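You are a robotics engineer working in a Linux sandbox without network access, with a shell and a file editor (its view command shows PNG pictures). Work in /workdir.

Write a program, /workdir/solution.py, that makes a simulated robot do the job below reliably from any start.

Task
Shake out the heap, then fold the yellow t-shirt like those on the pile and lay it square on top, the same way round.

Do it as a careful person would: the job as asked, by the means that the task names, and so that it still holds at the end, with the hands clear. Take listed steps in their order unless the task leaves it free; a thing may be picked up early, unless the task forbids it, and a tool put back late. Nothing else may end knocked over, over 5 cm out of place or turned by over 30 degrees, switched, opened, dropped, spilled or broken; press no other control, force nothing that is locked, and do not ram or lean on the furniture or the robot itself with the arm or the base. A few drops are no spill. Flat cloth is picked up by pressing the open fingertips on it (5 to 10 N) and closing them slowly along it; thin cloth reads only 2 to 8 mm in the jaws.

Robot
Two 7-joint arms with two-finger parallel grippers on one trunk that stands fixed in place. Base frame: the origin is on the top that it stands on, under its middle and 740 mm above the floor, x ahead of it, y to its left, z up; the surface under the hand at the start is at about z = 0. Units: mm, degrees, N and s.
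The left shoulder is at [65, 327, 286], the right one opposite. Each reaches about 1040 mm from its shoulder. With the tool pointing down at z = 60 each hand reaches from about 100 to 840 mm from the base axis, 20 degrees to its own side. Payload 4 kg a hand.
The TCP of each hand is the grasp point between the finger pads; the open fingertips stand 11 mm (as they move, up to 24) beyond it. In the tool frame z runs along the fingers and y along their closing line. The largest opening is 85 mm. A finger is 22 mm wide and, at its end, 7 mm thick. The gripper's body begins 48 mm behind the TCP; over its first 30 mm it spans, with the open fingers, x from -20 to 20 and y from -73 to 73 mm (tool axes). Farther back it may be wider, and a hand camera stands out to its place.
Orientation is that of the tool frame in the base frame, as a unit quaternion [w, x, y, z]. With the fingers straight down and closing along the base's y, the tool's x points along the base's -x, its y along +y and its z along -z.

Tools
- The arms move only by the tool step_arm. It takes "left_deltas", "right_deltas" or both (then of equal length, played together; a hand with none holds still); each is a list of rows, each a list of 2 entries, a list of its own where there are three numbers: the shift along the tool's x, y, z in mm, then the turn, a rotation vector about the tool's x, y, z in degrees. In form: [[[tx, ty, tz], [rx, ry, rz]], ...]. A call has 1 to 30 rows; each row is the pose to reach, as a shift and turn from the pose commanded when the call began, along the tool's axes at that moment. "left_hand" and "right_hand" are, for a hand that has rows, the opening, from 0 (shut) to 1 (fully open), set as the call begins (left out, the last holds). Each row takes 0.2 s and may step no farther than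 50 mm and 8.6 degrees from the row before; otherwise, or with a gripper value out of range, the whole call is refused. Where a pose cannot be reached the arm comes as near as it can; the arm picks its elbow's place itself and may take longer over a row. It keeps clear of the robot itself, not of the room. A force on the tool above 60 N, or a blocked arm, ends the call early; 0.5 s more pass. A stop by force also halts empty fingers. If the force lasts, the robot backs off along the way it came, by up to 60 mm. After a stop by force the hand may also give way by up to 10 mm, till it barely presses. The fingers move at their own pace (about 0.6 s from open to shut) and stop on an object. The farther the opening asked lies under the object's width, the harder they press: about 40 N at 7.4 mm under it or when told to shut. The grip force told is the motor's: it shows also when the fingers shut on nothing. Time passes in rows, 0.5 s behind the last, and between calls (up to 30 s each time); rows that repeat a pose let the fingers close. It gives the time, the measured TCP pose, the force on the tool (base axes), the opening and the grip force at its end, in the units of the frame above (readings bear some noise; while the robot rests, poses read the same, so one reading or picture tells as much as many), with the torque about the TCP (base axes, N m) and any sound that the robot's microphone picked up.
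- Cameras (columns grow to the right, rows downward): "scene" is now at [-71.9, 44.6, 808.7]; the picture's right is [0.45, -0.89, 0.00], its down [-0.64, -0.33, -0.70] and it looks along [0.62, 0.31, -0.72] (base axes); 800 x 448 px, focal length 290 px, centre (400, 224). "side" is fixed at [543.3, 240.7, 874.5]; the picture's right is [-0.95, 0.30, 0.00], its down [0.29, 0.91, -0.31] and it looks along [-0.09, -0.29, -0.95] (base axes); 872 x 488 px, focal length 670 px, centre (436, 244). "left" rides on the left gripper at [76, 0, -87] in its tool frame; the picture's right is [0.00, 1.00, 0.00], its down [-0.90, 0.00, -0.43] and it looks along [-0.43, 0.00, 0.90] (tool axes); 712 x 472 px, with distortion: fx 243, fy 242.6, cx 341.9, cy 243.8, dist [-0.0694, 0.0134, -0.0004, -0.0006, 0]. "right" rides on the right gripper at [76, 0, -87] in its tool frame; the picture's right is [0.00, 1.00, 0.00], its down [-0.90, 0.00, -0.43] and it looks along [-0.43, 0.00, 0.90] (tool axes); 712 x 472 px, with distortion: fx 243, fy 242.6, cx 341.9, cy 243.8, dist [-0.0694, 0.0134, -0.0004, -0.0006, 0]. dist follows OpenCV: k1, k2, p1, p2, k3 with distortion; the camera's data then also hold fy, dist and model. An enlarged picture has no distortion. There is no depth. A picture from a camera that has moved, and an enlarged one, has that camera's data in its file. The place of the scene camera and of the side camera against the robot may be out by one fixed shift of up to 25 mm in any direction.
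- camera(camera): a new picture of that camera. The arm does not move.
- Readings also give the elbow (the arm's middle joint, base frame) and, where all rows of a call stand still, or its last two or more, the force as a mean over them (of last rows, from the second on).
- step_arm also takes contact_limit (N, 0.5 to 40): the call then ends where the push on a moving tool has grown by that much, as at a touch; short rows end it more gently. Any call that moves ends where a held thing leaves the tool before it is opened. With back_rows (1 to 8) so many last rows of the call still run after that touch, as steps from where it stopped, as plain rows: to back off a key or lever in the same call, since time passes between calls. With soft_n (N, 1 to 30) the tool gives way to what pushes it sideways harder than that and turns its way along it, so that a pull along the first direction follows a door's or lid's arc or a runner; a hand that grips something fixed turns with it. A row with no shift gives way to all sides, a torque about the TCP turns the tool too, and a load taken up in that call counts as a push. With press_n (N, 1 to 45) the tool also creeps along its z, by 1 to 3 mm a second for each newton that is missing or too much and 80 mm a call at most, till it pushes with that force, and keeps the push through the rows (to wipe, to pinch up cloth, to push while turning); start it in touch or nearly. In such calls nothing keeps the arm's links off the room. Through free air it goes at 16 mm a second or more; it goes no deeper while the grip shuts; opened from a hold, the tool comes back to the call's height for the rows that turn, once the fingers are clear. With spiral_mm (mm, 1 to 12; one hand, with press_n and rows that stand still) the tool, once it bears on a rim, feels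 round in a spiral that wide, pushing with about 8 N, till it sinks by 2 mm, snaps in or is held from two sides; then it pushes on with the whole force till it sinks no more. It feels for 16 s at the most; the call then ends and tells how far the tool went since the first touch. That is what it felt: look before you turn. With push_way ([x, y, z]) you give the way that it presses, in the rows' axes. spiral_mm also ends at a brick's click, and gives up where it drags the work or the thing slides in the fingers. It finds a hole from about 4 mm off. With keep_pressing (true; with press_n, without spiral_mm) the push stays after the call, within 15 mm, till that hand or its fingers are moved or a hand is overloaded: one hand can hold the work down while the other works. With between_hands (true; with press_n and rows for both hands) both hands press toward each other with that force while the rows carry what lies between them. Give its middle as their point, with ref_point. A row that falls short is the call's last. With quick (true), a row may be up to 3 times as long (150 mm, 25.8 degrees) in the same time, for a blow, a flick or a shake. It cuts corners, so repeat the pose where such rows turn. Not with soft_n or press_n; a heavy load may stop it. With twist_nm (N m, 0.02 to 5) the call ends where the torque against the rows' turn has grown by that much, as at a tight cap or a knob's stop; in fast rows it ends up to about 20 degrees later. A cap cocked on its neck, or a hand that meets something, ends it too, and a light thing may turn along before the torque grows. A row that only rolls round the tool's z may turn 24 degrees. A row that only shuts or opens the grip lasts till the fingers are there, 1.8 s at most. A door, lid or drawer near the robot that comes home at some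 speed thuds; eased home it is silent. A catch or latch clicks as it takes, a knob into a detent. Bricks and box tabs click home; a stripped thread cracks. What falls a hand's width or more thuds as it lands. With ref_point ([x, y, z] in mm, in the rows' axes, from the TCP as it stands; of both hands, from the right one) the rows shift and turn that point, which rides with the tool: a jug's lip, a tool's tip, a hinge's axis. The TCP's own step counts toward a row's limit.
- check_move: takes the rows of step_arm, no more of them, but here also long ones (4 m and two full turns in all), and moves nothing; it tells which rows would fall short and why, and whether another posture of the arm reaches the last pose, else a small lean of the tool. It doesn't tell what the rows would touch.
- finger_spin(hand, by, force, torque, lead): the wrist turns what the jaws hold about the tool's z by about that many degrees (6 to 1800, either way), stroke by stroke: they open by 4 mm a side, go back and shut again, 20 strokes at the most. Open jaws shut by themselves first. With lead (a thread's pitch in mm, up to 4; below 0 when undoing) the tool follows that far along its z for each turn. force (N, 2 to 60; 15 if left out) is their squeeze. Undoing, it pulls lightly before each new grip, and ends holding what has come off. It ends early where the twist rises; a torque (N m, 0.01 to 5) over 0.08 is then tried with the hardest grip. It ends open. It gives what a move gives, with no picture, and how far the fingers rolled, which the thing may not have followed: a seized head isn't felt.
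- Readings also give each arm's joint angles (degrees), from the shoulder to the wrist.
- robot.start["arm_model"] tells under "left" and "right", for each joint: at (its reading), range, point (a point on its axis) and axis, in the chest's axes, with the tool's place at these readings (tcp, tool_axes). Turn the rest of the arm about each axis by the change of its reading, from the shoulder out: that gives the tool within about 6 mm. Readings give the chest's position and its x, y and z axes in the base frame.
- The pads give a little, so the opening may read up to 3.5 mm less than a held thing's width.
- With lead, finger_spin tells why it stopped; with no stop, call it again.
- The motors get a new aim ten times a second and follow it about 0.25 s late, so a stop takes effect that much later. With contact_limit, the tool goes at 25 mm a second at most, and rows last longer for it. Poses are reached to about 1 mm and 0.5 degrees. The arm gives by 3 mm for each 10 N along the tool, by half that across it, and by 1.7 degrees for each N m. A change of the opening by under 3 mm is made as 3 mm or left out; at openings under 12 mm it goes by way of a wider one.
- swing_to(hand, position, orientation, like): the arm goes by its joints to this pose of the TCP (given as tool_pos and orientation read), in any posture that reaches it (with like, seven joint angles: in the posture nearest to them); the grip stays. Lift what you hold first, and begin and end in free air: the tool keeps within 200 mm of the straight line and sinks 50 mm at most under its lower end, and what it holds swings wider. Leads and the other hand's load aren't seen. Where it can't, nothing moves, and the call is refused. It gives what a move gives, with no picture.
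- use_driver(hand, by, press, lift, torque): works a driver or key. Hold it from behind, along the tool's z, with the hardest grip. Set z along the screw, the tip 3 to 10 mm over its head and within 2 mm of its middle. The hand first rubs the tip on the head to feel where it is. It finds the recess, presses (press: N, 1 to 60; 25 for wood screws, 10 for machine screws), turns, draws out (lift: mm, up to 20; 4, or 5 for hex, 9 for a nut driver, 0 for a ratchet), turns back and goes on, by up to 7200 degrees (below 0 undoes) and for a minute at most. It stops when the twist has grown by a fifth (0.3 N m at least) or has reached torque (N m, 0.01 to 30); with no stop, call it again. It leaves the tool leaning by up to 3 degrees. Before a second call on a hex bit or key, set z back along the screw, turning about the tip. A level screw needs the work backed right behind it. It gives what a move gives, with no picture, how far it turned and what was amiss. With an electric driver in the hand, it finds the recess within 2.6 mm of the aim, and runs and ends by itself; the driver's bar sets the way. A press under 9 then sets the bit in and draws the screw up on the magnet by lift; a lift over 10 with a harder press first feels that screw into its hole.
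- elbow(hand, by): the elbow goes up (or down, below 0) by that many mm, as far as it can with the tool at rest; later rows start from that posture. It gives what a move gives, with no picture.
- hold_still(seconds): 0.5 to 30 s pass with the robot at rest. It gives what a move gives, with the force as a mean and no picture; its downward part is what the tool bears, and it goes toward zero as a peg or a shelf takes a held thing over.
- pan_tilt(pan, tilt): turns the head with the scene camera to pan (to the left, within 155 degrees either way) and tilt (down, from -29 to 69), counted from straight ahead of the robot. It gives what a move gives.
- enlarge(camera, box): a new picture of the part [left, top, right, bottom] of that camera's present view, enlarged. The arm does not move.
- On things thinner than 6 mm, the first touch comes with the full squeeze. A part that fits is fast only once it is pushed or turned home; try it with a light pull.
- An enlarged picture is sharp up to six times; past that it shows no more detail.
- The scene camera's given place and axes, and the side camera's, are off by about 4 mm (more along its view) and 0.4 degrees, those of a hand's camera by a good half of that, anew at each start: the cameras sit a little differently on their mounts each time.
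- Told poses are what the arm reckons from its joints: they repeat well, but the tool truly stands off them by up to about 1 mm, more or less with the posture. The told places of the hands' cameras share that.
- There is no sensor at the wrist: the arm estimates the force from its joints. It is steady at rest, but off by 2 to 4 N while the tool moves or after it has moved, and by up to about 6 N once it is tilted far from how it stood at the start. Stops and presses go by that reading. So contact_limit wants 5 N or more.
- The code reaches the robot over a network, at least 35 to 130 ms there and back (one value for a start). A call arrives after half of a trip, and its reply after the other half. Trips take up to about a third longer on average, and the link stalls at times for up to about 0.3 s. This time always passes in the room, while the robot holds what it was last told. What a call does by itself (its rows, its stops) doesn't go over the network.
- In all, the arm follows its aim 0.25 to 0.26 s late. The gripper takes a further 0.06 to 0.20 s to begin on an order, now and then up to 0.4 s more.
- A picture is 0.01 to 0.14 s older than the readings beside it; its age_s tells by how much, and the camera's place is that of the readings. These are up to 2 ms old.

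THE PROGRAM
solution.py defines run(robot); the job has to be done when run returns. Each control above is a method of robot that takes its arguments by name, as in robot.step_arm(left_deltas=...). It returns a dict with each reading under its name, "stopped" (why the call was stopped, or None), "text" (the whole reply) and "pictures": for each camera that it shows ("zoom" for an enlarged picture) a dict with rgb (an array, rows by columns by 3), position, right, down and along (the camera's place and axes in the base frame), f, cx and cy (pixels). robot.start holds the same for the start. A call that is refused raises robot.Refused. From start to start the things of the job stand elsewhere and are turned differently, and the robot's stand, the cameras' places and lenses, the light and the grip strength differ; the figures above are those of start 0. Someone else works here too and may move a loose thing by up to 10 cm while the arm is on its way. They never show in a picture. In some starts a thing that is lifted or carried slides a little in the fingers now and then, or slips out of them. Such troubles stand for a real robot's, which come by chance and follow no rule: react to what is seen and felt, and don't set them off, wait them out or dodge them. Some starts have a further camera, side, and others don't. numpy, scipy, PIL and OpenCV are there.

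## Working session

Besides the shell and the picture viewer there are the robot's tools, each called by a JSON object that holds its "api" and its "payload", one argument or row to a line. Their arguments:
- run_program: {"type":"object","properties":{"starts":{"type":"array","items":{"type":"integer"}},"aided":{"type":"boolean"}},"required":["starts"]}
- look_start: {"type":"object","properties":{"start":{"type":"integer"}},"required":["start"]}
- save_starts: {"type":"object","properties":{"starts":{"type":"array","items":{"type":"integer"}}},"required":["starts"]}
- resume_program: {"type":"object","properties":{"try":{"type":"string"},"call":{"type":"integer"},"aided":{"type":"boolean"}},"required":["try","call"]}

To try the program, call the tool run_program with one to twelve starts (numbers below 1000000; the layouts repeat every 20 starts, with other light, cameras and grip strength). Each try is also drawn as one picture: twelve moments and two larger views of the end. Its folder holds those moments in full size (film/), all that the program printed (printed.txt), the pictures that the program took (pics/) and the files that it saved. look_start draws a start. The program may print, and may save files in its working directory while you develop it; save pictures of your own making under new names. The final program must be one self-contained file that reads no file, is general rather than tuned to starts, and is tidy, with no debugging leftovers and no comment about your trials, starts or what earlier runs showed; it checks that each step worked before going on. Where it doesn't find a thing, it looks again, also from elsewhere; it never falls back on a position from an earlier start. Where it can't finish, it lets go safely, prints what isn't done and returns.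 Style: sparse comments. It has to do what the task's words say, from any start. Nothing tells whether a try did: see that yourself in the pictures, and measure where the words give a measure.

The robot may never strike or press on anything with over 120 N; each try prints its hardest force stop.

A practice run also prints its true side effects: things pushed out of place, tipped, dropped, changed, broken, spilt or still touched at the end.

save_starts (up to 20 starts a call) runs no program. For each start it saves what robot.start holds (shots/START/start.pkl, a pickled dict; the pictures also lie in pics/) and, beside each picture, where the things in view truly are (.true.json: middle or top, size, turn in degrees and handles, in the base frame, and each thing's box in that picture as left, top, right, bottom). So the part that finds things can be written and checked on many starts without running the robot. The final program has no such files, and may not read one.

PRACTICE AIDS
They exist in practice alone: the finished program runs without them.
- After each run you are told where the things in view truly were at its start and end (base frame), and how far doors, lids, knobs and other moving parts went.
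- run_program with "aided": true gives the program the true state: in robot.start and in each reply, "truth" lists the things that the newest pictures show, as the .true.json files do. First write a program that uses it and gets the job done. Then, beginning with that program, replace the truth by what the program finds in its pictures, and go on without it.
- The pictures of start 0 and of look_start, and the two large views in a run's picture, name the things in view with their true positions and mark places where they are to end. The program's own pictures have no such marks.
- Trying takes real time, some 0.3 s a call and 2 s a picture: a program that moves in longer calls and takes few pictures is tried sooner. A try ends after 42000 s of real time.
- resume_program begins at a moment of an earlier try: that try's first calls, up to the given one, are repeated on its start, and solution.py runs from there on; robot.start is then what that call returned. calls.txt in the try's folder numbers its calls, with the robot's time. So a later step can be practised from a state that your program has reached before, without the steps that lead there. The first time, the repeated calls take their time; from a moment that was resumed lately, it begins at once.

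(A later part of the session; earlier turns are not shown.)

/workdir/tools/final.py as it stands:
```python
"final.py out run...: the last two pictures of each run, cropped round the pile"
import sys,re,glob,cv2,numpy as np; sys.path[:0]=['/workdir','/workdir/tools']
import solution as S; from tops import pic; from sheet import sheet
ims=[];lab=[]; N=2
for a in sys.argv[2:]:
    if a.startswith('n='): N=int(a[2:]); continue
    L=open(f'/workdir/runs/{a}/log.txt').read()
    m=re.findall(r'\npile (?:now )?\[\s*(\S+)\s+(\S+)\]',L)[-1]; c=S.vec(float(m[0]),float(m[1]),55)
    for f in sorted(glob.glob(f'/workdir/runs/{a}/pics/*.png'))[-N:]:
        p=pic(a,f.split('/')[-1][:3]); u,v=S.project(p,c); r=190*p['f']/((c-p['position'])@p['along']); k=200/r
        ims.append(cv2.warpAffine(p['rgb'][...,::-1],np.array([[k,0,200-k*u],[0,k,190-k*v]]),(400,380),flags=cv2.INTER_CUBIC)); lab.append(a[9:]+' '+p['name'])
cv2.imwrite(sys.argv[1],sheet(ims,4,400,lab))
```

View /workdir/v/a.png

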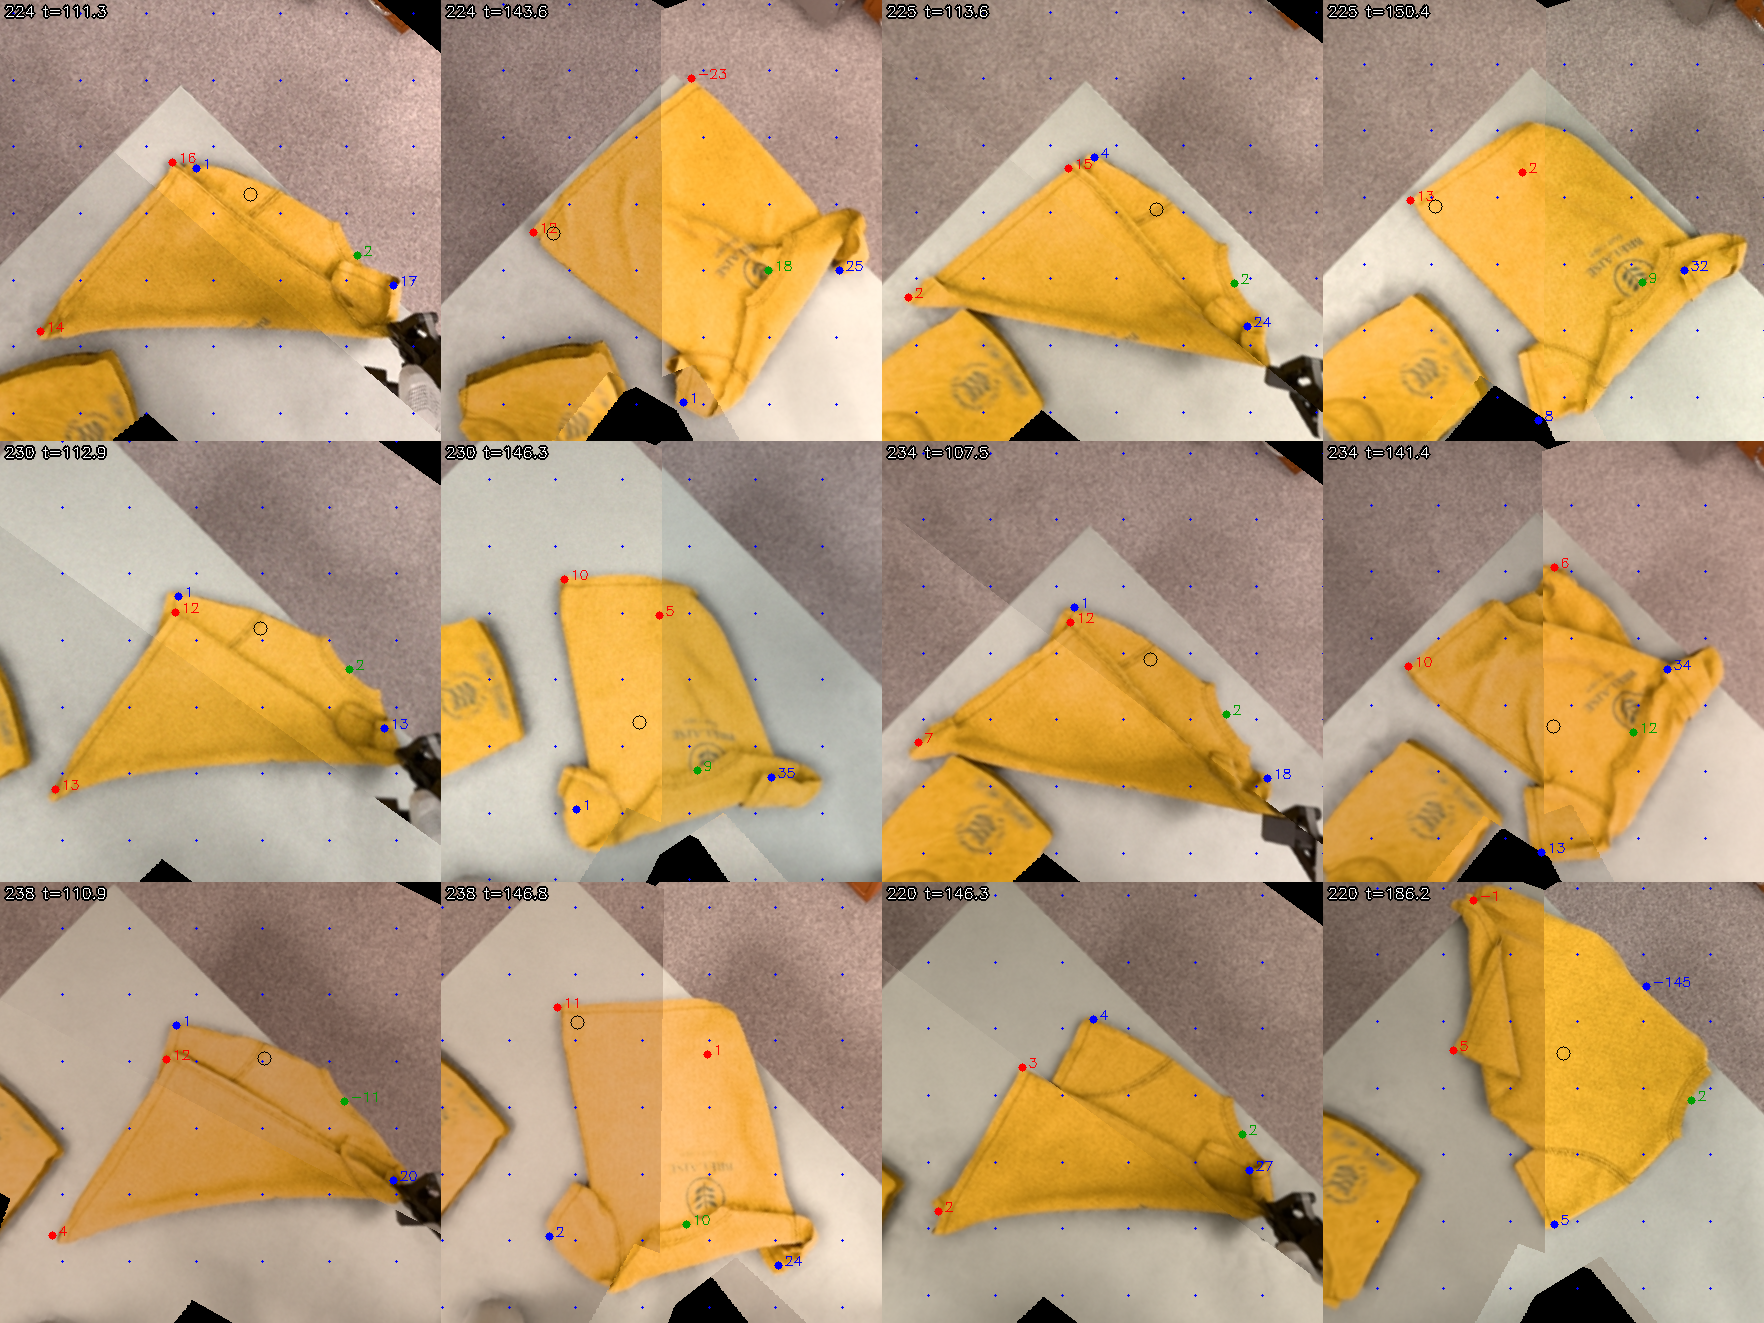

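```bash
cd /workdir && R=017_start; python tools/final.py v/a.png n=4 ${R}222 ${R}226 ${R}231 ${R}233 ${R}236 ${R}239; for s in 222 226 231 233 236 239; do grep "truth" runs/$R$s/log.txt | tail -5 | sed 's/.*camera//' | cut -c1-220; grep TRUE runs/$R$s/log.txt | tail -1; echo; done; python tools/tails.py v/b.png 12 $(cd runs; ls -d 017*)
```

```text
 left truth [[267, 630, 51], [331, 664, 43], [348, 558, 42], [364, 601, 48]] [297, 675, 53] 0.26 100.0 C [[391, 718, 43], [227, 619, 60], [346, 431, 60], [491, 541, 65]]
 left truth [[267, 633, 49], [331, 664, 43], [348, 558, 42], [365, 601, 47]] [296, 674, 52] 0.27 99.0 C [[392, 718, 43], [213, 611, 61], [334, 425, 59], [491, 540, 64]]
 left truth [[267, 633, 49], [331, 664, 43], [348, 558, 42], [365, 601, 47]] [296, 674, 52] 0.28 99.0 C [[392, 718, 43], [213, 611, 61], [333, 425, 58], [491, 540, 64]]
 left truth [[267, 633, 49], [331, 664, 43], [348, 558, 42], [366, 601, 47]] [298, 674, 51] 0.28 86.0 C [[392, 718, 42], [214, 611, 62], [334, 425, 58], [499, 547, 62]]
 left truth [[267, 633, 49], [331, 664, 43], [348, 558, 42], [366, 601, 47]] [298, 674, 51] 0.28 86.0 C [[392, 718, 42], [214, 611, 62], [334, 425, 58], [499, 547, 62]]
   TRUE PILE [([350.0, 575.0], 35.0)]

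 left truth [[647, -99, 43], [708, -123, 37], [601, -187, 42], [634, -183, 56]] [658, -82, 45] 0.28 81.0 C [[642, -328, 57], [744, -155, 34], [587, -44, 59], [449, -234, 53]]
 right truth [[647, -98, 43], [708, -123, 37], [601, -187, 42], [634, -183, 55]] [657, -80, 48] 0.3 79.0 C [[643, -328, 56], [744, -155, 34], [567, -41, 67], [445, -221, 65]]
 right truth [[647, -98, 43], [708, -123, 37], [601, -187, 42], [634, -183, 55]] [657, -80, 48] 0.3 78.0 C [[643, -328, 56], [744, -155, 34], [567, -41, 67], [444, -221, 64]]
 right truth [[647, -98, 43], [708, -123, 37], [601, -187, 42], [634, -183, 55]] [657, -80, 48] 0.3 76.0 C [[643, -328, 53], [744, -155, 34], [567, -42, 67], [444, -221, 64]]
 right truth [[647, -98, 43], [708, -123, 37], [601, -187, 42], [634, -183, 55]] [657, -80, 48] 0.3 76.0 C [[643, -328, 53], [744, -155, 34], [567, -42, 67], [444, -221, 64]]
   TRUE PILE [([586.0, -189.0], -34.0)]

 left truth [[210, 551, 44], [277, 560, 43], [282, 452, 42], [306, 492, 58]] [251, 577, 51] 0.28 91.0 C [[347, 602, 41], [161, 534, 56], [252, 321, 51], [417, 388, 80]]
 left truth [[209, 551, 43], [277, 561, 43], [282, 452, 42], [306, 491, 56]] [248, 574, 56] 0.29 87.0 C [[345, 601, 44], [156, 532, 42], [239, 321, 57], [417, 387, 78]]
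 left truth [[209, 551, 43], [277, 561, 43], [282, 452, 42], [306, 491, 56]] [248, 574, 56] 0.29 87.0 C [[345, 601, 44], [156, 532, 42], [247, 318, 55], [417, 386, 78]]
 left truth [[209, 551, 43], [277, 561, 43], [282, 452, 42], [306, 491, 55]] [249, 574, 55] 0.29 77.0 C [[345, 601, 44], [156, 532, 42], [247, 318, 55], [421, 385, 66]]
 left truth [[209, 551, 43], [277, 561, 43], [282, 452, 42], [306, 491, 55]] [249, 574, 55] 0.29 77.0 C [[345, 601, 44], [156, 532, 42], [247, 318, 55], [421, 385, 66]]
   TRUE PILE [([283.0, 461.0], 24.0)]

 left truth [[266, 497, 43], [295, 494, 43], [278, 408, 43], [305, 403, 66]] [258, 516, 46] 0.28 87.0 C [[354, 545, 37], [178, 503, 53], [244, 275, 49], [449, 348, 48]]
 left truth [[268, 497, 43], [295, 495, 43], [278, 408, 43], [307, 404, 66]] [260, 517, 46] 0.3 87.0 C [[348, 549, 45], [178, 503, 40], [229, 276, 54], [450, 349, 43]]
 left truth [[268, 497, 43], [295, 494, 43], [278, 408, 43], [307, 404, 66]] [260, 517, 46] 0.3 87.0 C [[378, 534, 45], [178, 503, 40], [229, 276, 50], [450, 348, 43]]
 left truth [[270, 497, 43], [295, 494, 43], [278, 408, 43], [309, 404, 65]] [262, 516, 46] 0.3 82.0 C [[349, 549, 45], [180, 505, 43], [230, 276, 51], [449, 348, 31]]
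 left truth [[270, 497, 43], [295, 494, 43], [278, 408, 43], [309, 404, 65]] [262, 516, 46] 0.3 82.0 C [[349, 549, 45], [180, 505, 43], [230, 276, 51], [449, 348, 31]]
   TRUE PILE [([296.0, 412.0], 15.0)]

 left truth [[489, -75, 43], [516, -143, 43], [432, -178, 42], [482, -197, 56]] [537, -121, 43] 0.27 87.0 C [[423, -348, 81], [597, -194, 46], [460, -54, 56], [313, -233, 59]]
 right truth [[489, -75, 43], [516, -143, 43], [432, -178, 42], [484, -197, 56]] [540, -121, 43] 0.28 86.0 C [[424, -348, 81], [598, -203, 57], [446, -49, 53], [306, -211, 60]]
 right truth [[489, -75, 43], [516, -143, 43], [432, -178, 42], [484, -197, 56]] [540, -121, 43] 0.28 86.0 C [[424, -348, 81], [598, -203, 57], [446, -49, 53], [306, -211, 59]]
 right truth [[489, -76, 43], [516, -144, 43], [433, -178, 42], [484, -197, 56]] [541, -122, 43] 0.29 74.0 C [[424, -350, 68], [599, -204, 56], [447, -49, 53], [306, -211, 59]]
 right truth [[489, -76, 43], [516, -144, 43], [433, -178, 42], [484, -197, 56]] [541, -122, 43] 0.29 74.0 C [[424, -350, 68], [599, -204, 56], [447, -49, 53], [306, -211, 59]]
   TRUE PILE [([447.0, -196.0], -42.0)]

 left truth [[209, 645, 43], [267, 642, 43], [240, 546, 42], [292, 568, 53]] [236, 667, 46] 0.27 89.0 C [[320, 710, 54], [155, 622, 56], [272, 416, 58], [438, 529, 67]]
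 left truth [[209, 645, 43], [267, 642, 43], [240, 546, 42], [293, 568, 51]] [237, 668, 45] 0.28 88.0 C [[321, 710, 54], [148, 617, 46], [269, 418, 63], [439, 528, 66]]
 left truth [[209, 645, 43], [267, 642, 43], [240, 546, 42], [294, 568, 51]] [237, 668, 45] 0.28 88.0 C [[321, 710, 54], [148, 617, 46], [270, 417, 63], [439, 528, 66]]
 left truth [[209, 645, 43], [267, 642, 43], [240, 546, 42], [294, 568, 51]] [237, 668, 45] 0.28 75.0 C [[321, 710, 54], [148, 617, 46], [270, 417, 63], [441, 520, 63]]
 left truth [[209, 645, 43], [267, 642, 43], [240, 546, 42], [294, 568, 51]] [237, 668, 45] 0.28 75.0 C [[321, 710, 54], [148, 617, 46], [270, 417, 63], [441, 520, 63]]
   TRUE PILE [([286.0, 562.0], 33.0)]
```

View /workdir/v/a.png

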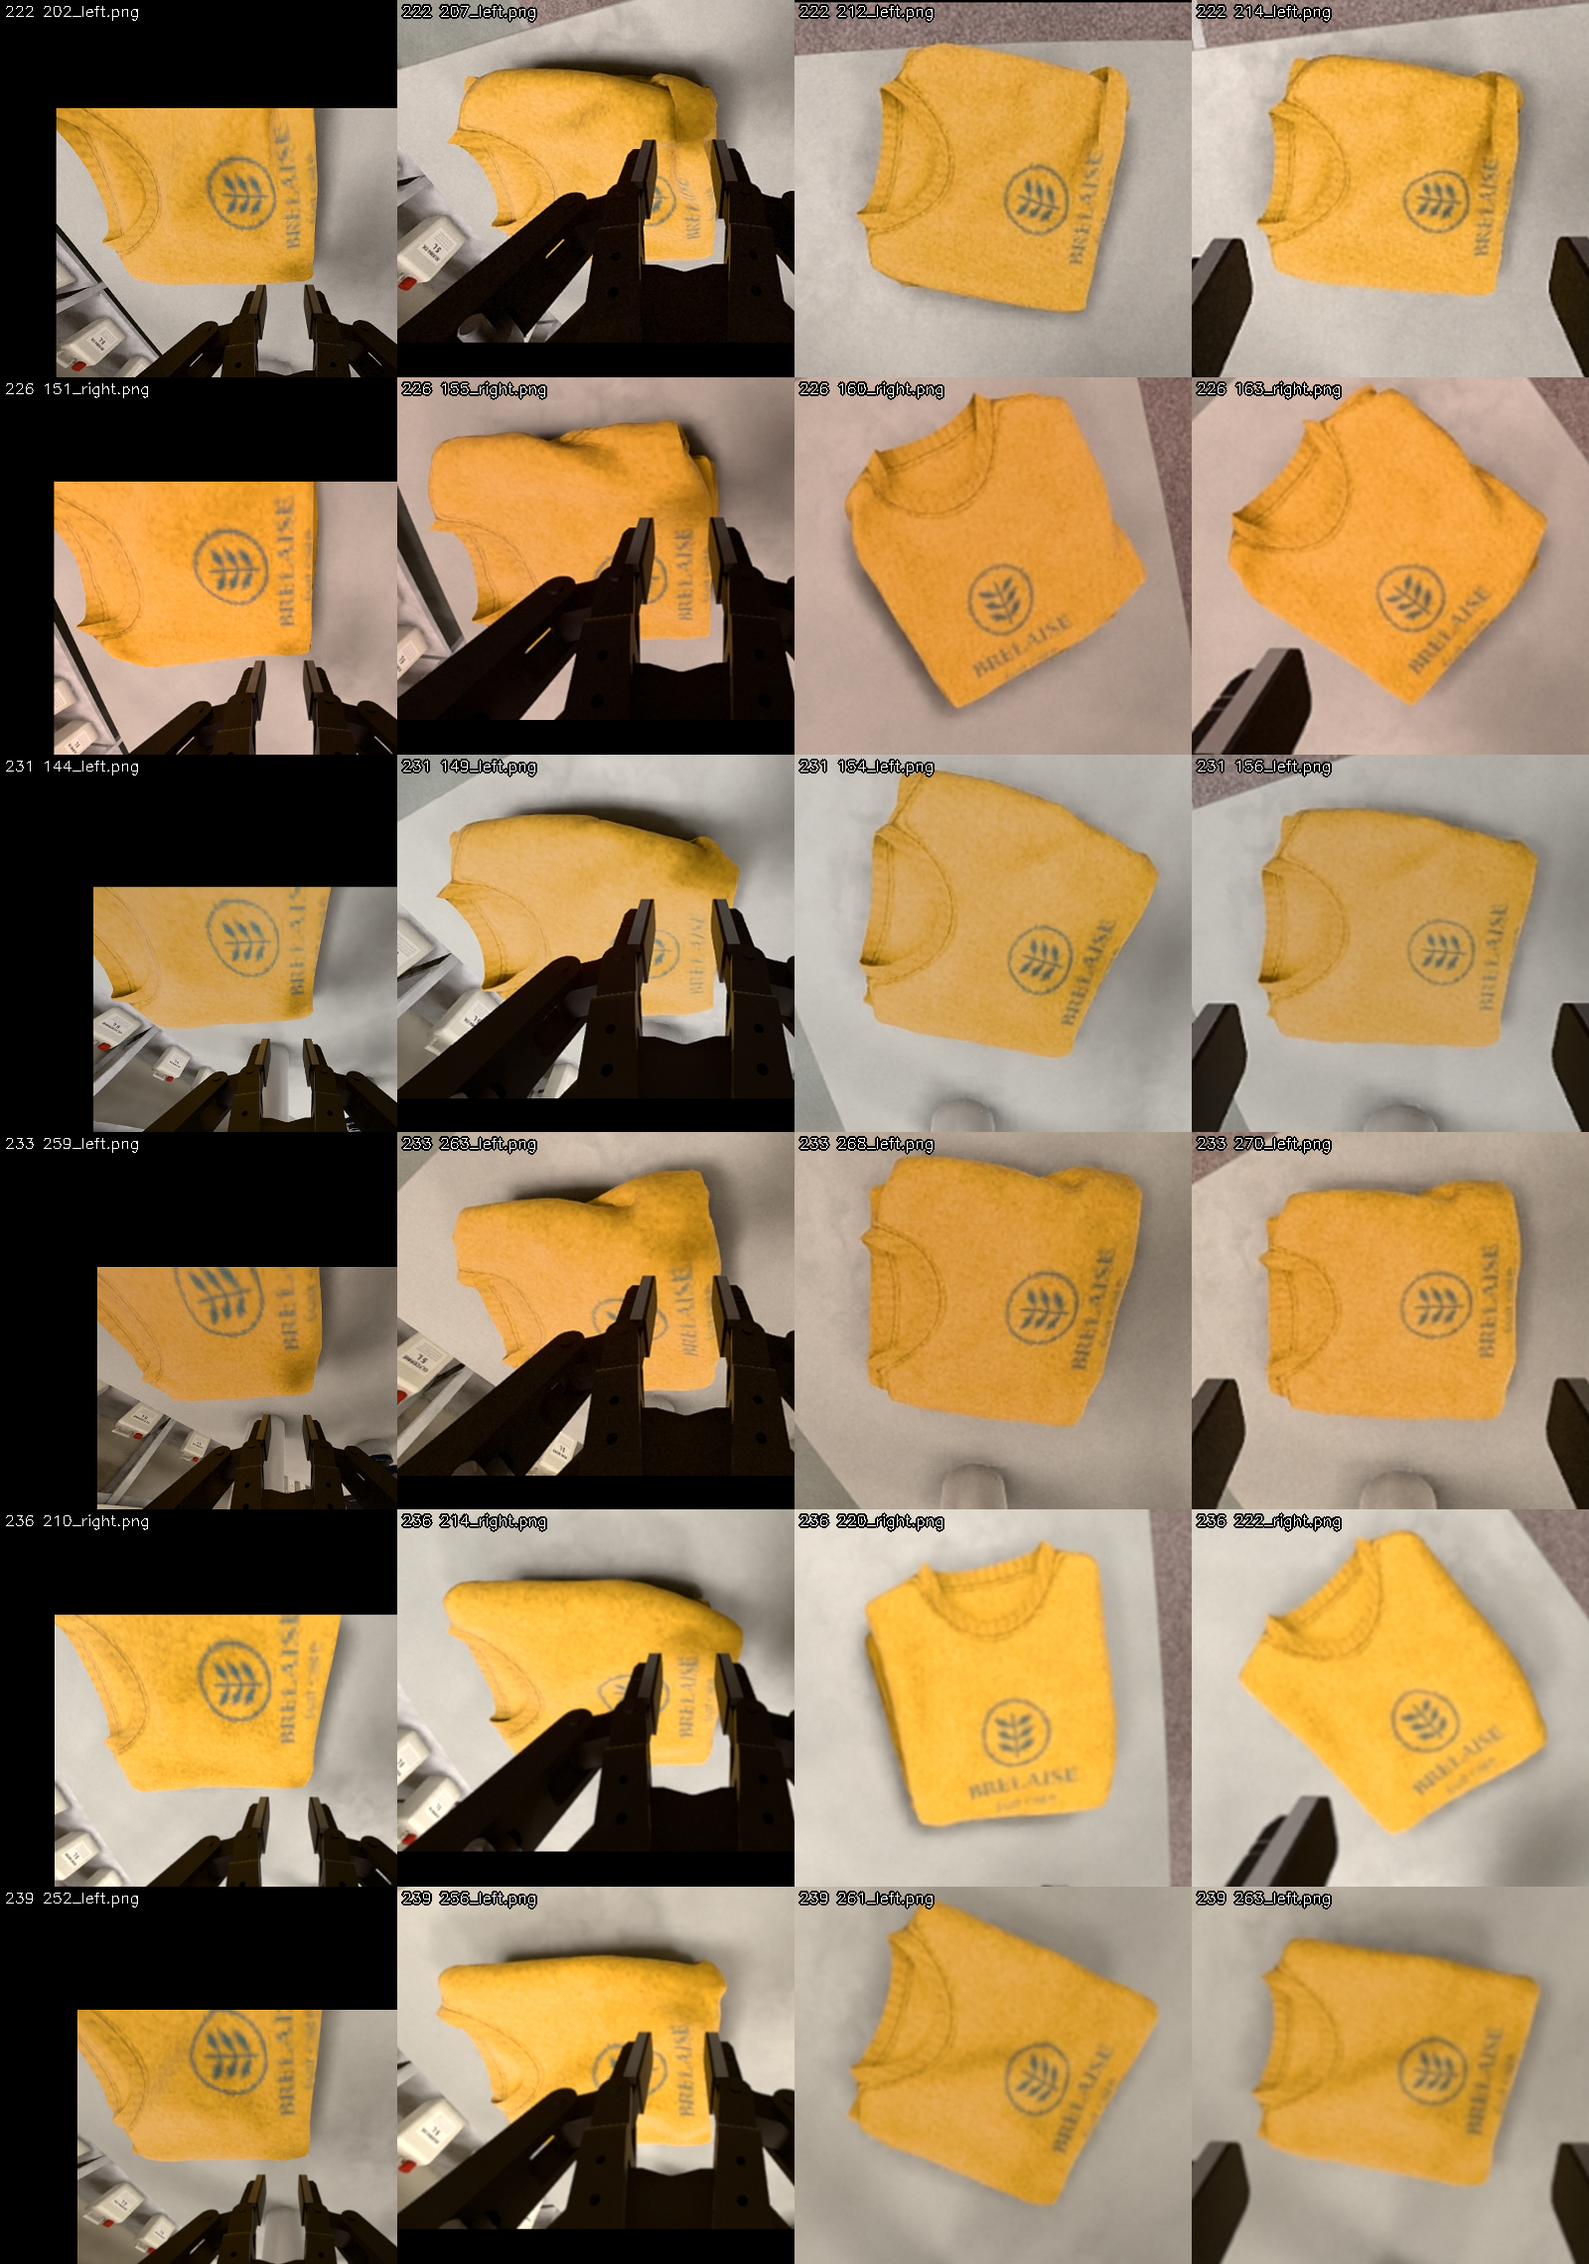

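View /workdir/v/b.png

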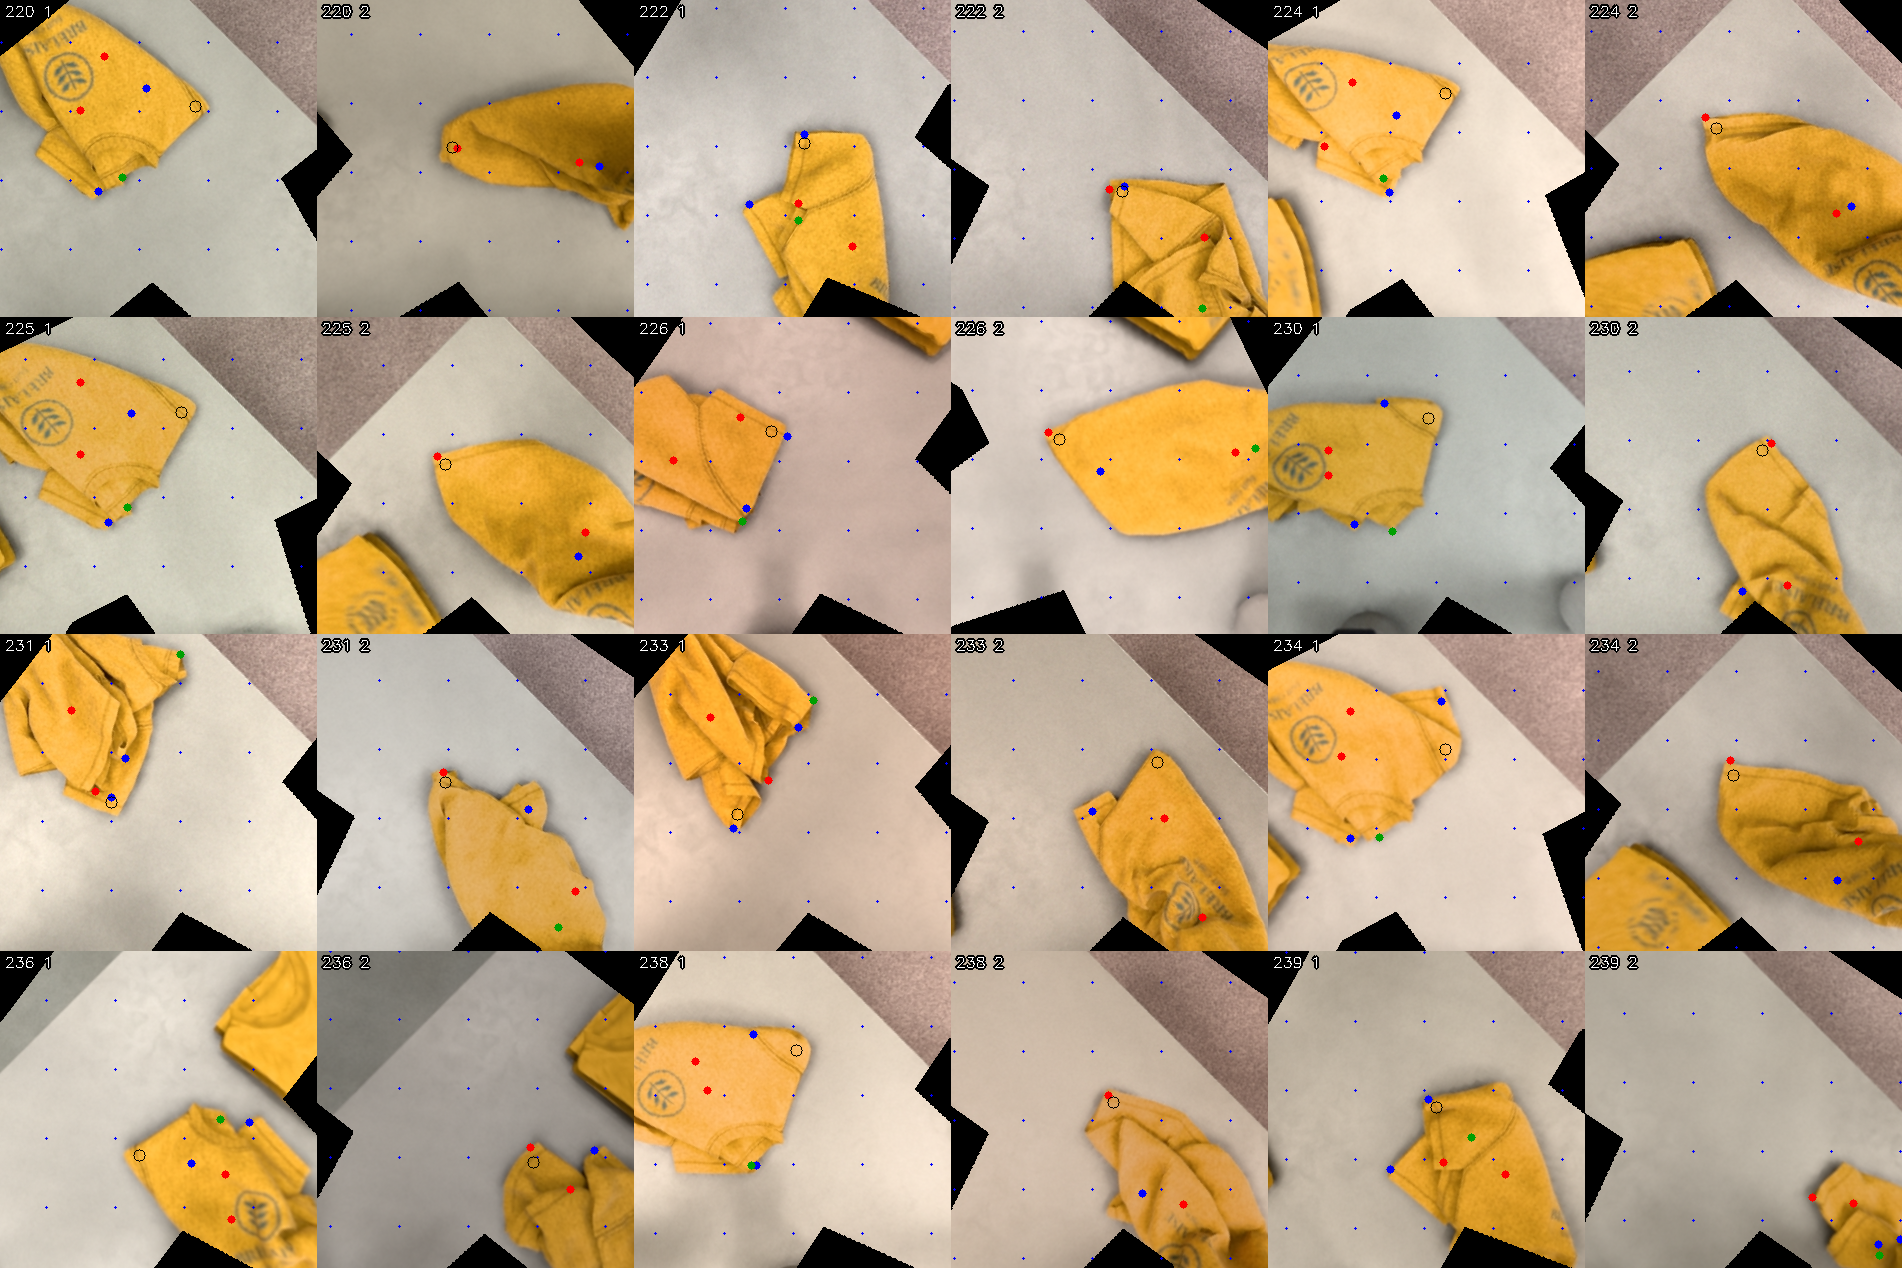

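```bash
cd /workdir && cat /tmp/t6.py; cat tools/landing.py | head -40; python tools/tails.py v/b.png 3456 $(cd runs; ls -d 017*)
```

```text
import sys,re,ast,glob; sys.path[:0]=['/workdir','/workdir/tools','/tmp']
from cases import *; import cv2; from sheet import sheet
ims=[];lab=[]
for run in sys.argv[1:]:
    L,P=index(run); txt='\n'.join(L); ns=[]
    for i,l in enumerate(L):
        if i in P and 'side' not in l: ns.append(P[i])
        m=re.match(r'pile now \[(.*?)\] (\S+) \[(.*?)\] (\S+)',l)
        if m: pile=S.Pile(*V(m[1]),float(m[2]),*V(m[3]),float(m[4]))
        if l.startswith('stack '):
            g=S.Grid(pile.frame.origin,170,1.25,S.bearing(pile.frame.x)); row=[]
            for n in ns[-2:]:
                p=pic(run,n); rgb,seen=S.look_down(p,g,56); sh=np.log(rgb[...,0].astype(np.float32)+5); r=cv2.GaussianBlur(sh,(0,0),8)-cv2.GaussianBlur(sh,(0,0),2)
                im=rgb[...,::-1].copy(); e=g.cell(p['position'][:2]).astype(int); cv2.circle(im,tuple(e.tolist()),3,(0,0,255),-1)
                cv2.rectangle(im,*[tuple(g.cell(pile.frame(s*107,s*122)).astype(int).tolist()) for s in (1,-1)],(255,0,0),1)
                row+=[im[::-1],np.dstack([(np.clip(r/.05,0,1)*255).astype(np.uint8)]*3)[::-1]]
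            ims.append(np.hstack(row)); lab.append(run)
cv2.imwrite('/tmp/s.png',sheet(ims,1,ims[0].shape[1],lab))
"landing.py run...: true corners in the lay's frame against the planner's guess"
import sys,re,ast,numpy as np; sys.path[:0]=['/workdir']
import solution as S
PT=np.array([(176,0),(-176,0),(248,323),(-248,323)],float)
for a in sys.argv[1:]:
    L=open(f'/workdir/runs/{a}/log.txt').read().split('\n'); lay=None; sp=[]
    for l in L:
        if re.search(r'/spread \d+ L',l):
            sp.append([np.array(v.split(),float) for v in re.findall(r' [LR]\[([^\]]*)\]',l)])
        t=re.search(r'truth (\[\[.*?\]\]) (\[.*?\])',l)
        if t: T=np.array(ast.literal_eval(t[1]),float)
        m=re.match(r'shirt fit (\S+) \[(.*?)\] \[(.*?)\]',l)
        if (m or l.startswith('   halved')) and len(sp)>1:
            l0,r0=sp[-1]; o=(l0+r0)[:2]/2; y=S.unit((l0-r0)[:2]); x=S.across(y); x=x*np.sign(x@((sp[-2][0]+sp[-2][1])[:2]/2-o)); lay=S.Frame(o,x,y)
            got=lay.local(T[:,:2]); sp=[]
            if m: g=[np.array(m[k].split(),float) for k in (2,3)]
            else: g=list(S.WAIST)
            h=S.hanging(*g).local(PT); want=np.c_[np.abs(h[:,0])-S.PLEAT,h[:,1]]
            s=''
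            for k in (0,2):
                w=want[k:k+2]; q=got[k:k+2]
                if S.norm(w-q).sum()>S.norm(w-q[::-1]).sum(): q=q[::-1]
                s+=' '.join(f'{u}{v-u}' for u,v in zip(w,q) if u[0]>80)+' | '
            print(a[9:],m[1] if m else 'half',*g,round(S.norm((l0-r0)[:2])),s)
```

View /workdir/v/b.png

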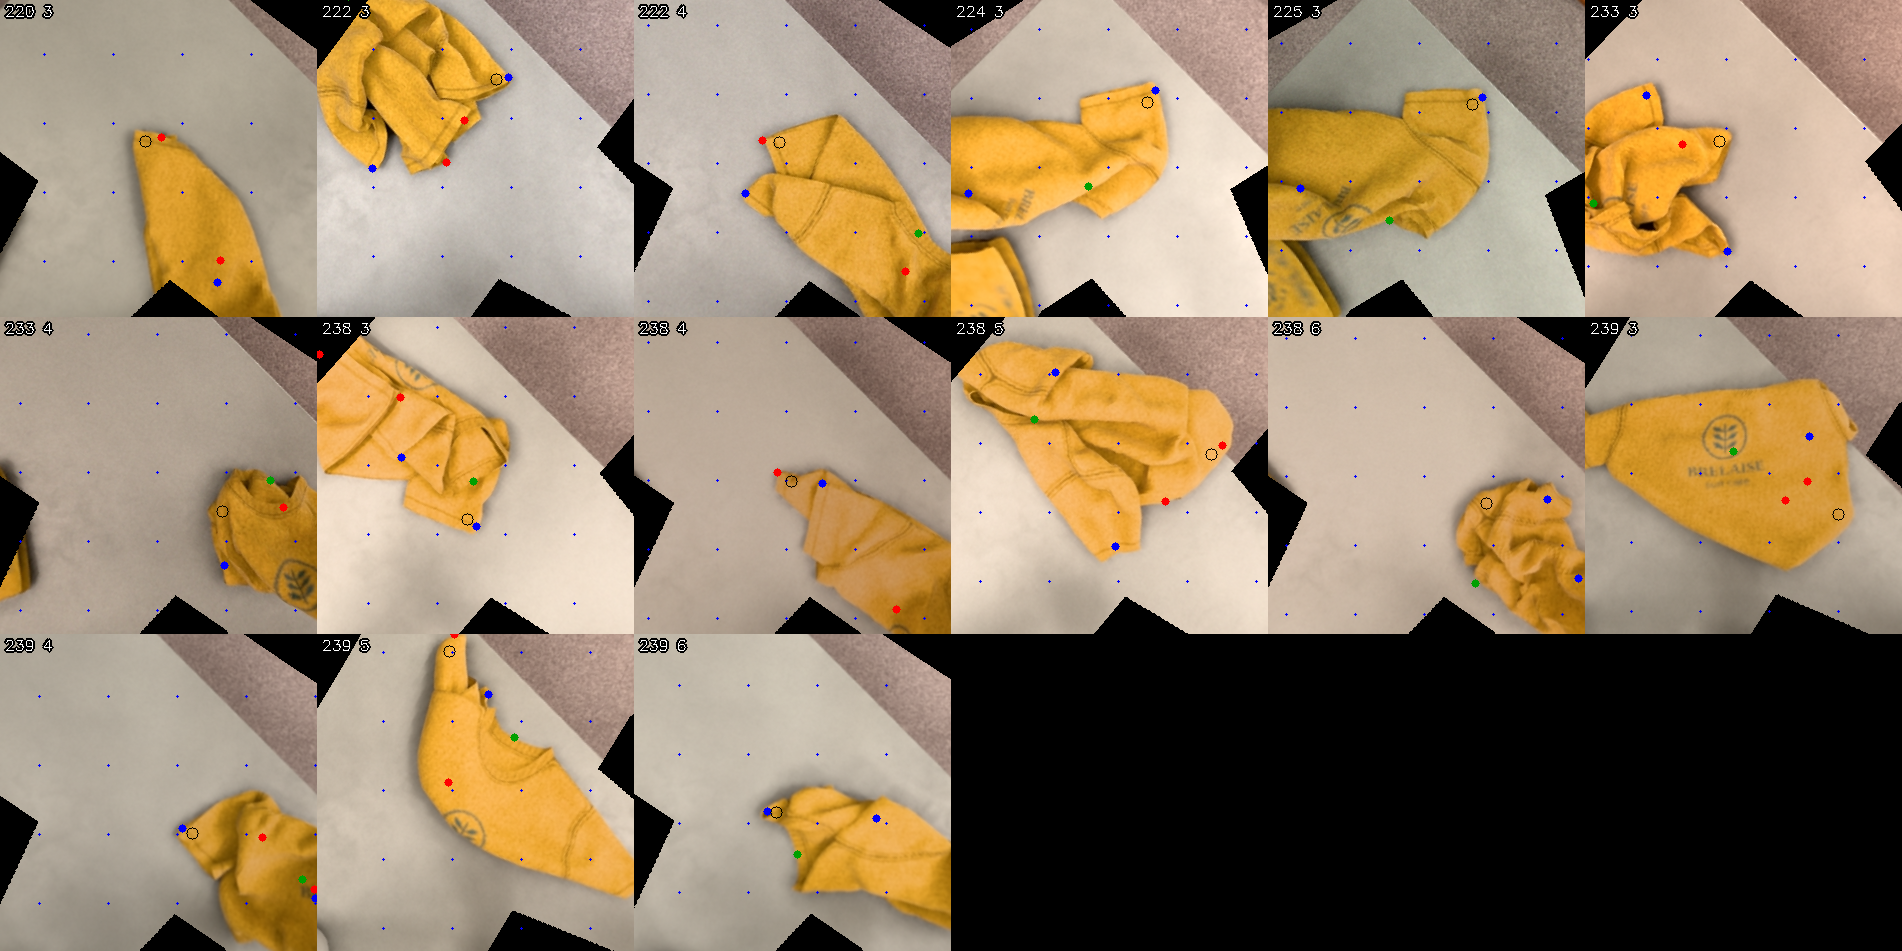

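```bash
cd /workdir && sed -n '/def take_anywhere/,/def stretch/p' src/job.py | head -32; sed -n '/def take_tail/,/def stretch/p' old/src_016/job.py; grep -n "take_heap\|take_tail" runs/017_start224/log.txt | head -16 | cut -c1-200; ls runs/017_start224/pics | sed -n 10,50p | tr '\n' ' '; for s in 220 222 224 225 226 230 231 233 234 236 238 239; do ls runs/017_start$s/pics | grep -c side; done
```

```text
    def take_anywhere(self):
        """Takes the shirt from wherever it lies, on the table or on the pile."""
        arms, room, on_pile = self.arms, self.room, self.over_pile
        centre, self.over_pile = room.pile.frame.origin, False
        for place in [centre] if on_pile else np.array([(480, 0), (480, 330), (400, -380), (680, 0), (250, 0)]):
            points = Sight(self.view(place, 170), room, place, 15, 560).points
            if len(points) > (4000 if on_pile else 1000):
                sight = self.look(points.mean(0), 10)
                return self.take_middle(sight, sight.points.mean(0))
        if not on_pile:
            raise Stuck('the shirt is not on the table')
        hand = self.nearest_hand(centre)
        self.go({OTHER[hand]: self.rest(OTHER[hand])}, step=100)
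        self.pinch({hand: self.stance(hand, centre, [arms.heading(hand, centre)])}, {hand: room.pile.frame.x * 3}, room.top + 10, 46)

    def take_tail(self, hold_on):
        """Lifts the shirt and draws it out on the table, then pinches the end that trails last."""
        arms, room, (hand,) = self.arms, self.room, self.gripping
        top, low, tails = (590, 210, (130, 270)) if hold_on else (390, 110, (240, 330))
        end, tails = vec(0, DRAG, low), [vec(0, y, 0) for y in tails]
        spots = [(('alone', hand), vec(0, 0), 1), (('alone', hand), end, .5), (('low', hand), end, .5)]
        spots += [('flat', vec(x, y), .15) for x in (-110, -40, 40, 110) for y in np.linspace(tails[0][1] - 70, DRAG, 6)]
        pairs = [(end, tail) if hand == LEFT else (tail, end) for tail in tails] if hold_on else []
        plans = {h: room.place(spots + [(('pinch', h), tail, 1) for tail in tails], pairs, [1]) for h in ([OTHER[hand]] if hold_on else HANDS)}
        taker = min(plans, key=lambda h: plans[h][0] + 8 * (h == LEFT))
        line = plans[taker][1]
        log('plan tail', hand, taker, round(plans[taker][0], 1), line.origin, round(bearing(line.y)))  #DEV
        yaws = bearing(line.y) + vec(0, 180)
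        yaw, _ = self.wrist(hand, yaws + (0 if hold_on else 90), line(0, 0), later=line(0, DRAG))
        self.go({hand: arms.at(hand, z=max(arms.pose[hand][2], top * .6)), OTHER[hand]: self.rest(OTHER[hand])},
                {hand: pose(line(0, 0), top, yaw)}, step=70, grip={OTHER[hand]: 85})
        arms.raise_elbow(hand)
    def take_tail(self, top, hold_on):
        """Lifts the shirt to this height and draws it out on the table, then pinches the end that hung lowest."""
        arms, room, (hand,) = self.arms, self.room, self.gripping
        travel = top * .7 + 80
        end, tails = vec(0, travel, .41 * top), [vec(0, k * travel, 0) for k in (.27, .5)]
        spots = [(('high', hand), vec(0, 0), 1), (('low', hand), end, .5)]
        spots += [('flat', vec(x, k * travel), .15) for x in (-110, -40, 40, 110) for k in np.linspace(.12, 1, 6)]
        pairs = [(end, tail) if hand == LEFT else (tail, end) for tail in tails] if hold_on else []
        plans = {h: room.place(spots + [(('pinch', h), tail, 1) for tail in tails], pairs, [1]) for h in ([OTHER[hand]] if hold_on else HANDS)}
        taker = min(plans, key=lambda h: plans[h][0] + 8 * (h == LEFT))
        line = plans[taker][1]
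        log('plan tail', hand, taker, round(plans[taker][0], 1), line.origin, round(bearing(line.y)))  #DEV
        yaws = bearing(line.y) + vec(0, 180)
        self.go({hand: arms.at(hand, z=max(arms.pose[hand][2], top * .45)), OTHER[hand]: self.rest(OTHER[hand])},
                {hand: pose(line(0, 0), top, self.wrist(hand, yaws, line(0, 0), later=line(0, travel))[0])}, step=70, grip={OTHER[hand]: 85})
        arms.raise_elbow(hand)
        # The tip trails only if it is dragged as it lands.
        self.go(*[{hand: arms.at(hand, line(0, k * travel), z * top)} for k, z in ((.1, .98), (.62, .75), (1, .41))])
        if not hold_on:
            self.gripping = set()
            arms.move(grip={hand: 85})
        other = arms.pose[hand] if hold_on else self.rest(OTHER[taker])
        self.go({taker: arms.viewpoint(taker, line(0, .3 * travel), 280, other), OTHER[taker]: other}, step=100)
        sight = Sight([arms.picture(taker)], room, line(0, .35 * travel), 6, 300)
        dump(sight)  #DEV
        points = sight.points[line.local(sight.points)[:, 1] < travel - (130 if hold_on else 50)]
        if len(points) < 100:
            self.by_ends = False
            raise Lost('no end of the shirt lies within reach')
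        far = norm(points - line(0, travel)) - 4 * np.maximum(room.cost(('pinch', taker), points) - 20, 0)
        spot, inward, _ = sight.end(points[far.argmax()])
        stances = [self.stance(taker, spot, options) for options in (yaws, yaws[:1], yaws[1:])]
        self.pinch({taker: max(stances, key=lambda p: min(arms.gap({taker: at_height(p, 100)}), 30))}, {taker: inward}, thickness=5, opening=46)

    def stretch(self, z):
17:  #14 t=33.5 work/take_heap 9 L[432. 502. 354.] F[ 0.  0. -0.] w0.0 q[-15.  13.  13.  83.  -2.  84.   3.] R[426. -83. 353.] F[1. 0. 3.] w85.3 q[ 16.  10. -21.  89.   5.  70.  -4.]  
19:  #16 t=35.5 work/take_heap 3 L[431. 504. 354.] F[0. 0. 1.] w0.0 q[-15.  13.  13.  83.  -3.  84.   3.] R[470. -53. 196.] F[1. 0. 2.] w85.3 q[ 22.  32. -18.  86.  11.  64.  -9.]  
20:  #17 t=36.7 work/take_heap 3 R[469. -54.  85.] F[ 1. -0.  2.] w60.5 q[ 24.  41. -16.  94.  14.  47. -12.]  
21:  #18 t=39.2 work/take_heap 1 R[471. -55.  86.] F[2. 0. 2.] w5.4 q[ 24.  41. -16.  94.  14.  48. -11.]  
22:  #19 t=40.7 work/take_heap 1 R[470. -54. 125.] F[ 2. -1.  2.] w5.4 q[ 23.  37. -17.  92.  12.  53. -10.]  
24:  #20 t=44.1 shake_out/take_tail 10 L[432. 503. 354.] F[ 0. -0. -1.] w84.7 q[-15.  13.  13.  83.  -3.  84.   3.] R[ 221. -399.  415.] F[ 1. -1.  0.] w5.1 q[ -6. -20.  10. 102.   3.  98. -14.]  
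26:  #22 t=48.3 shake_out/take_tail 14 R[480.  49. 135.] F[ 1. -0.  2.] w5.1 q[ 31.  45. -21.  74.  16.  64. -83.]  
28:  #24 t=50.4 shake_out/take_tail 1 R[479.  52. 133.] F[0. 0. 2.] w85.3 q[ 31.  45. -21.  74.  16.  63. -84.]  
29:  #25 t=52.9 shake_out/take_tail 7 L[432. 503. 353.] F[ 0.  0. -1.] w84.7 q[-15.  13.  13.  83.  -3.  85.   3.] R[ 314. -182.  304.] F[0. 1. 3.] w85.3 q[  0. -10. -24. 116.  -6.  61.   9.]  
33:  #28 t=55.2 take_tail/pinch 4 R[ 456. -182.  165.] F[ 2. -1.  1.] w46.2 q[  3.  27. -24. 103.  14.  53.  26.]  
35:  #30 t=57.9 take_tail/pinch 4 R[ 456. -181.   30.] F[-1.  1.  3.] w46.2 q[ 15.  40.  -8. 110.  10.  31.  31.]  
36:  #31 t=58.8 take_tail/pinch 2 R[ 456. -181.   28.] F[0. 2. 3.] w46.2 q[ 15.  40.  -7. 110.  10.  30.  30.]  
37:  #32 t=60.0 take_tail/pinch 3 R[ 456. -180.   29.] F[-0.  0.  7.] w4.8 q[ 15.  40.  -8. 111.  10.  30.  31.]  
38:  #33 t=61.5 take_tail/pinch 1 R[ 457. -181.   34.] F[1. 1. 1.] w4.8 q[ 15.  39.  -8. 110.  10.  31.  31.]  
40:  #34 t=65.7 shake_out/take_tail 14 L[432. 504. 355.] F[-0. -0. -2.] w84.7 q[-15.  13.  13.  83.  -3.  84.   4.] R[488. 148. 608.] F[ 0. -1.  1.] w4.8 q[ 43.  26. -16.  30.  11.  84.  14.]  
42:  #36 t=70.1 shake_out/take_tail 15 R[ 283. -311.  234.] F[1. 1. 1.] w4.4 q[  6.  -7.   1. 127.   0.  59.  60.]  
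006_scene.png 008_left.json 008_left.png 009_right.json 009_right.png 011_left.json 011_left.png 012_right.json 012_right.png 019_right.json 019_right.png 026_side.json 026_side.png 029_side.json 029_side.png 032_side.json 032_side.png 033_right.json 033_right.png 043_side.json 043_side.png 046_side.json 046_side.png 048_side.json 048_side.png 049_left.json 049_left.png 062_side.json 062_side.png 068_side.json 068_side.png 073_left.json 073_left.png 075_left.json 075_left.png 086_side.json 086_side.png 091_side.json 091_side.png 096_left.json 096_left.png 30
48
38
36
32
22
32
66
22
42
76
66
```

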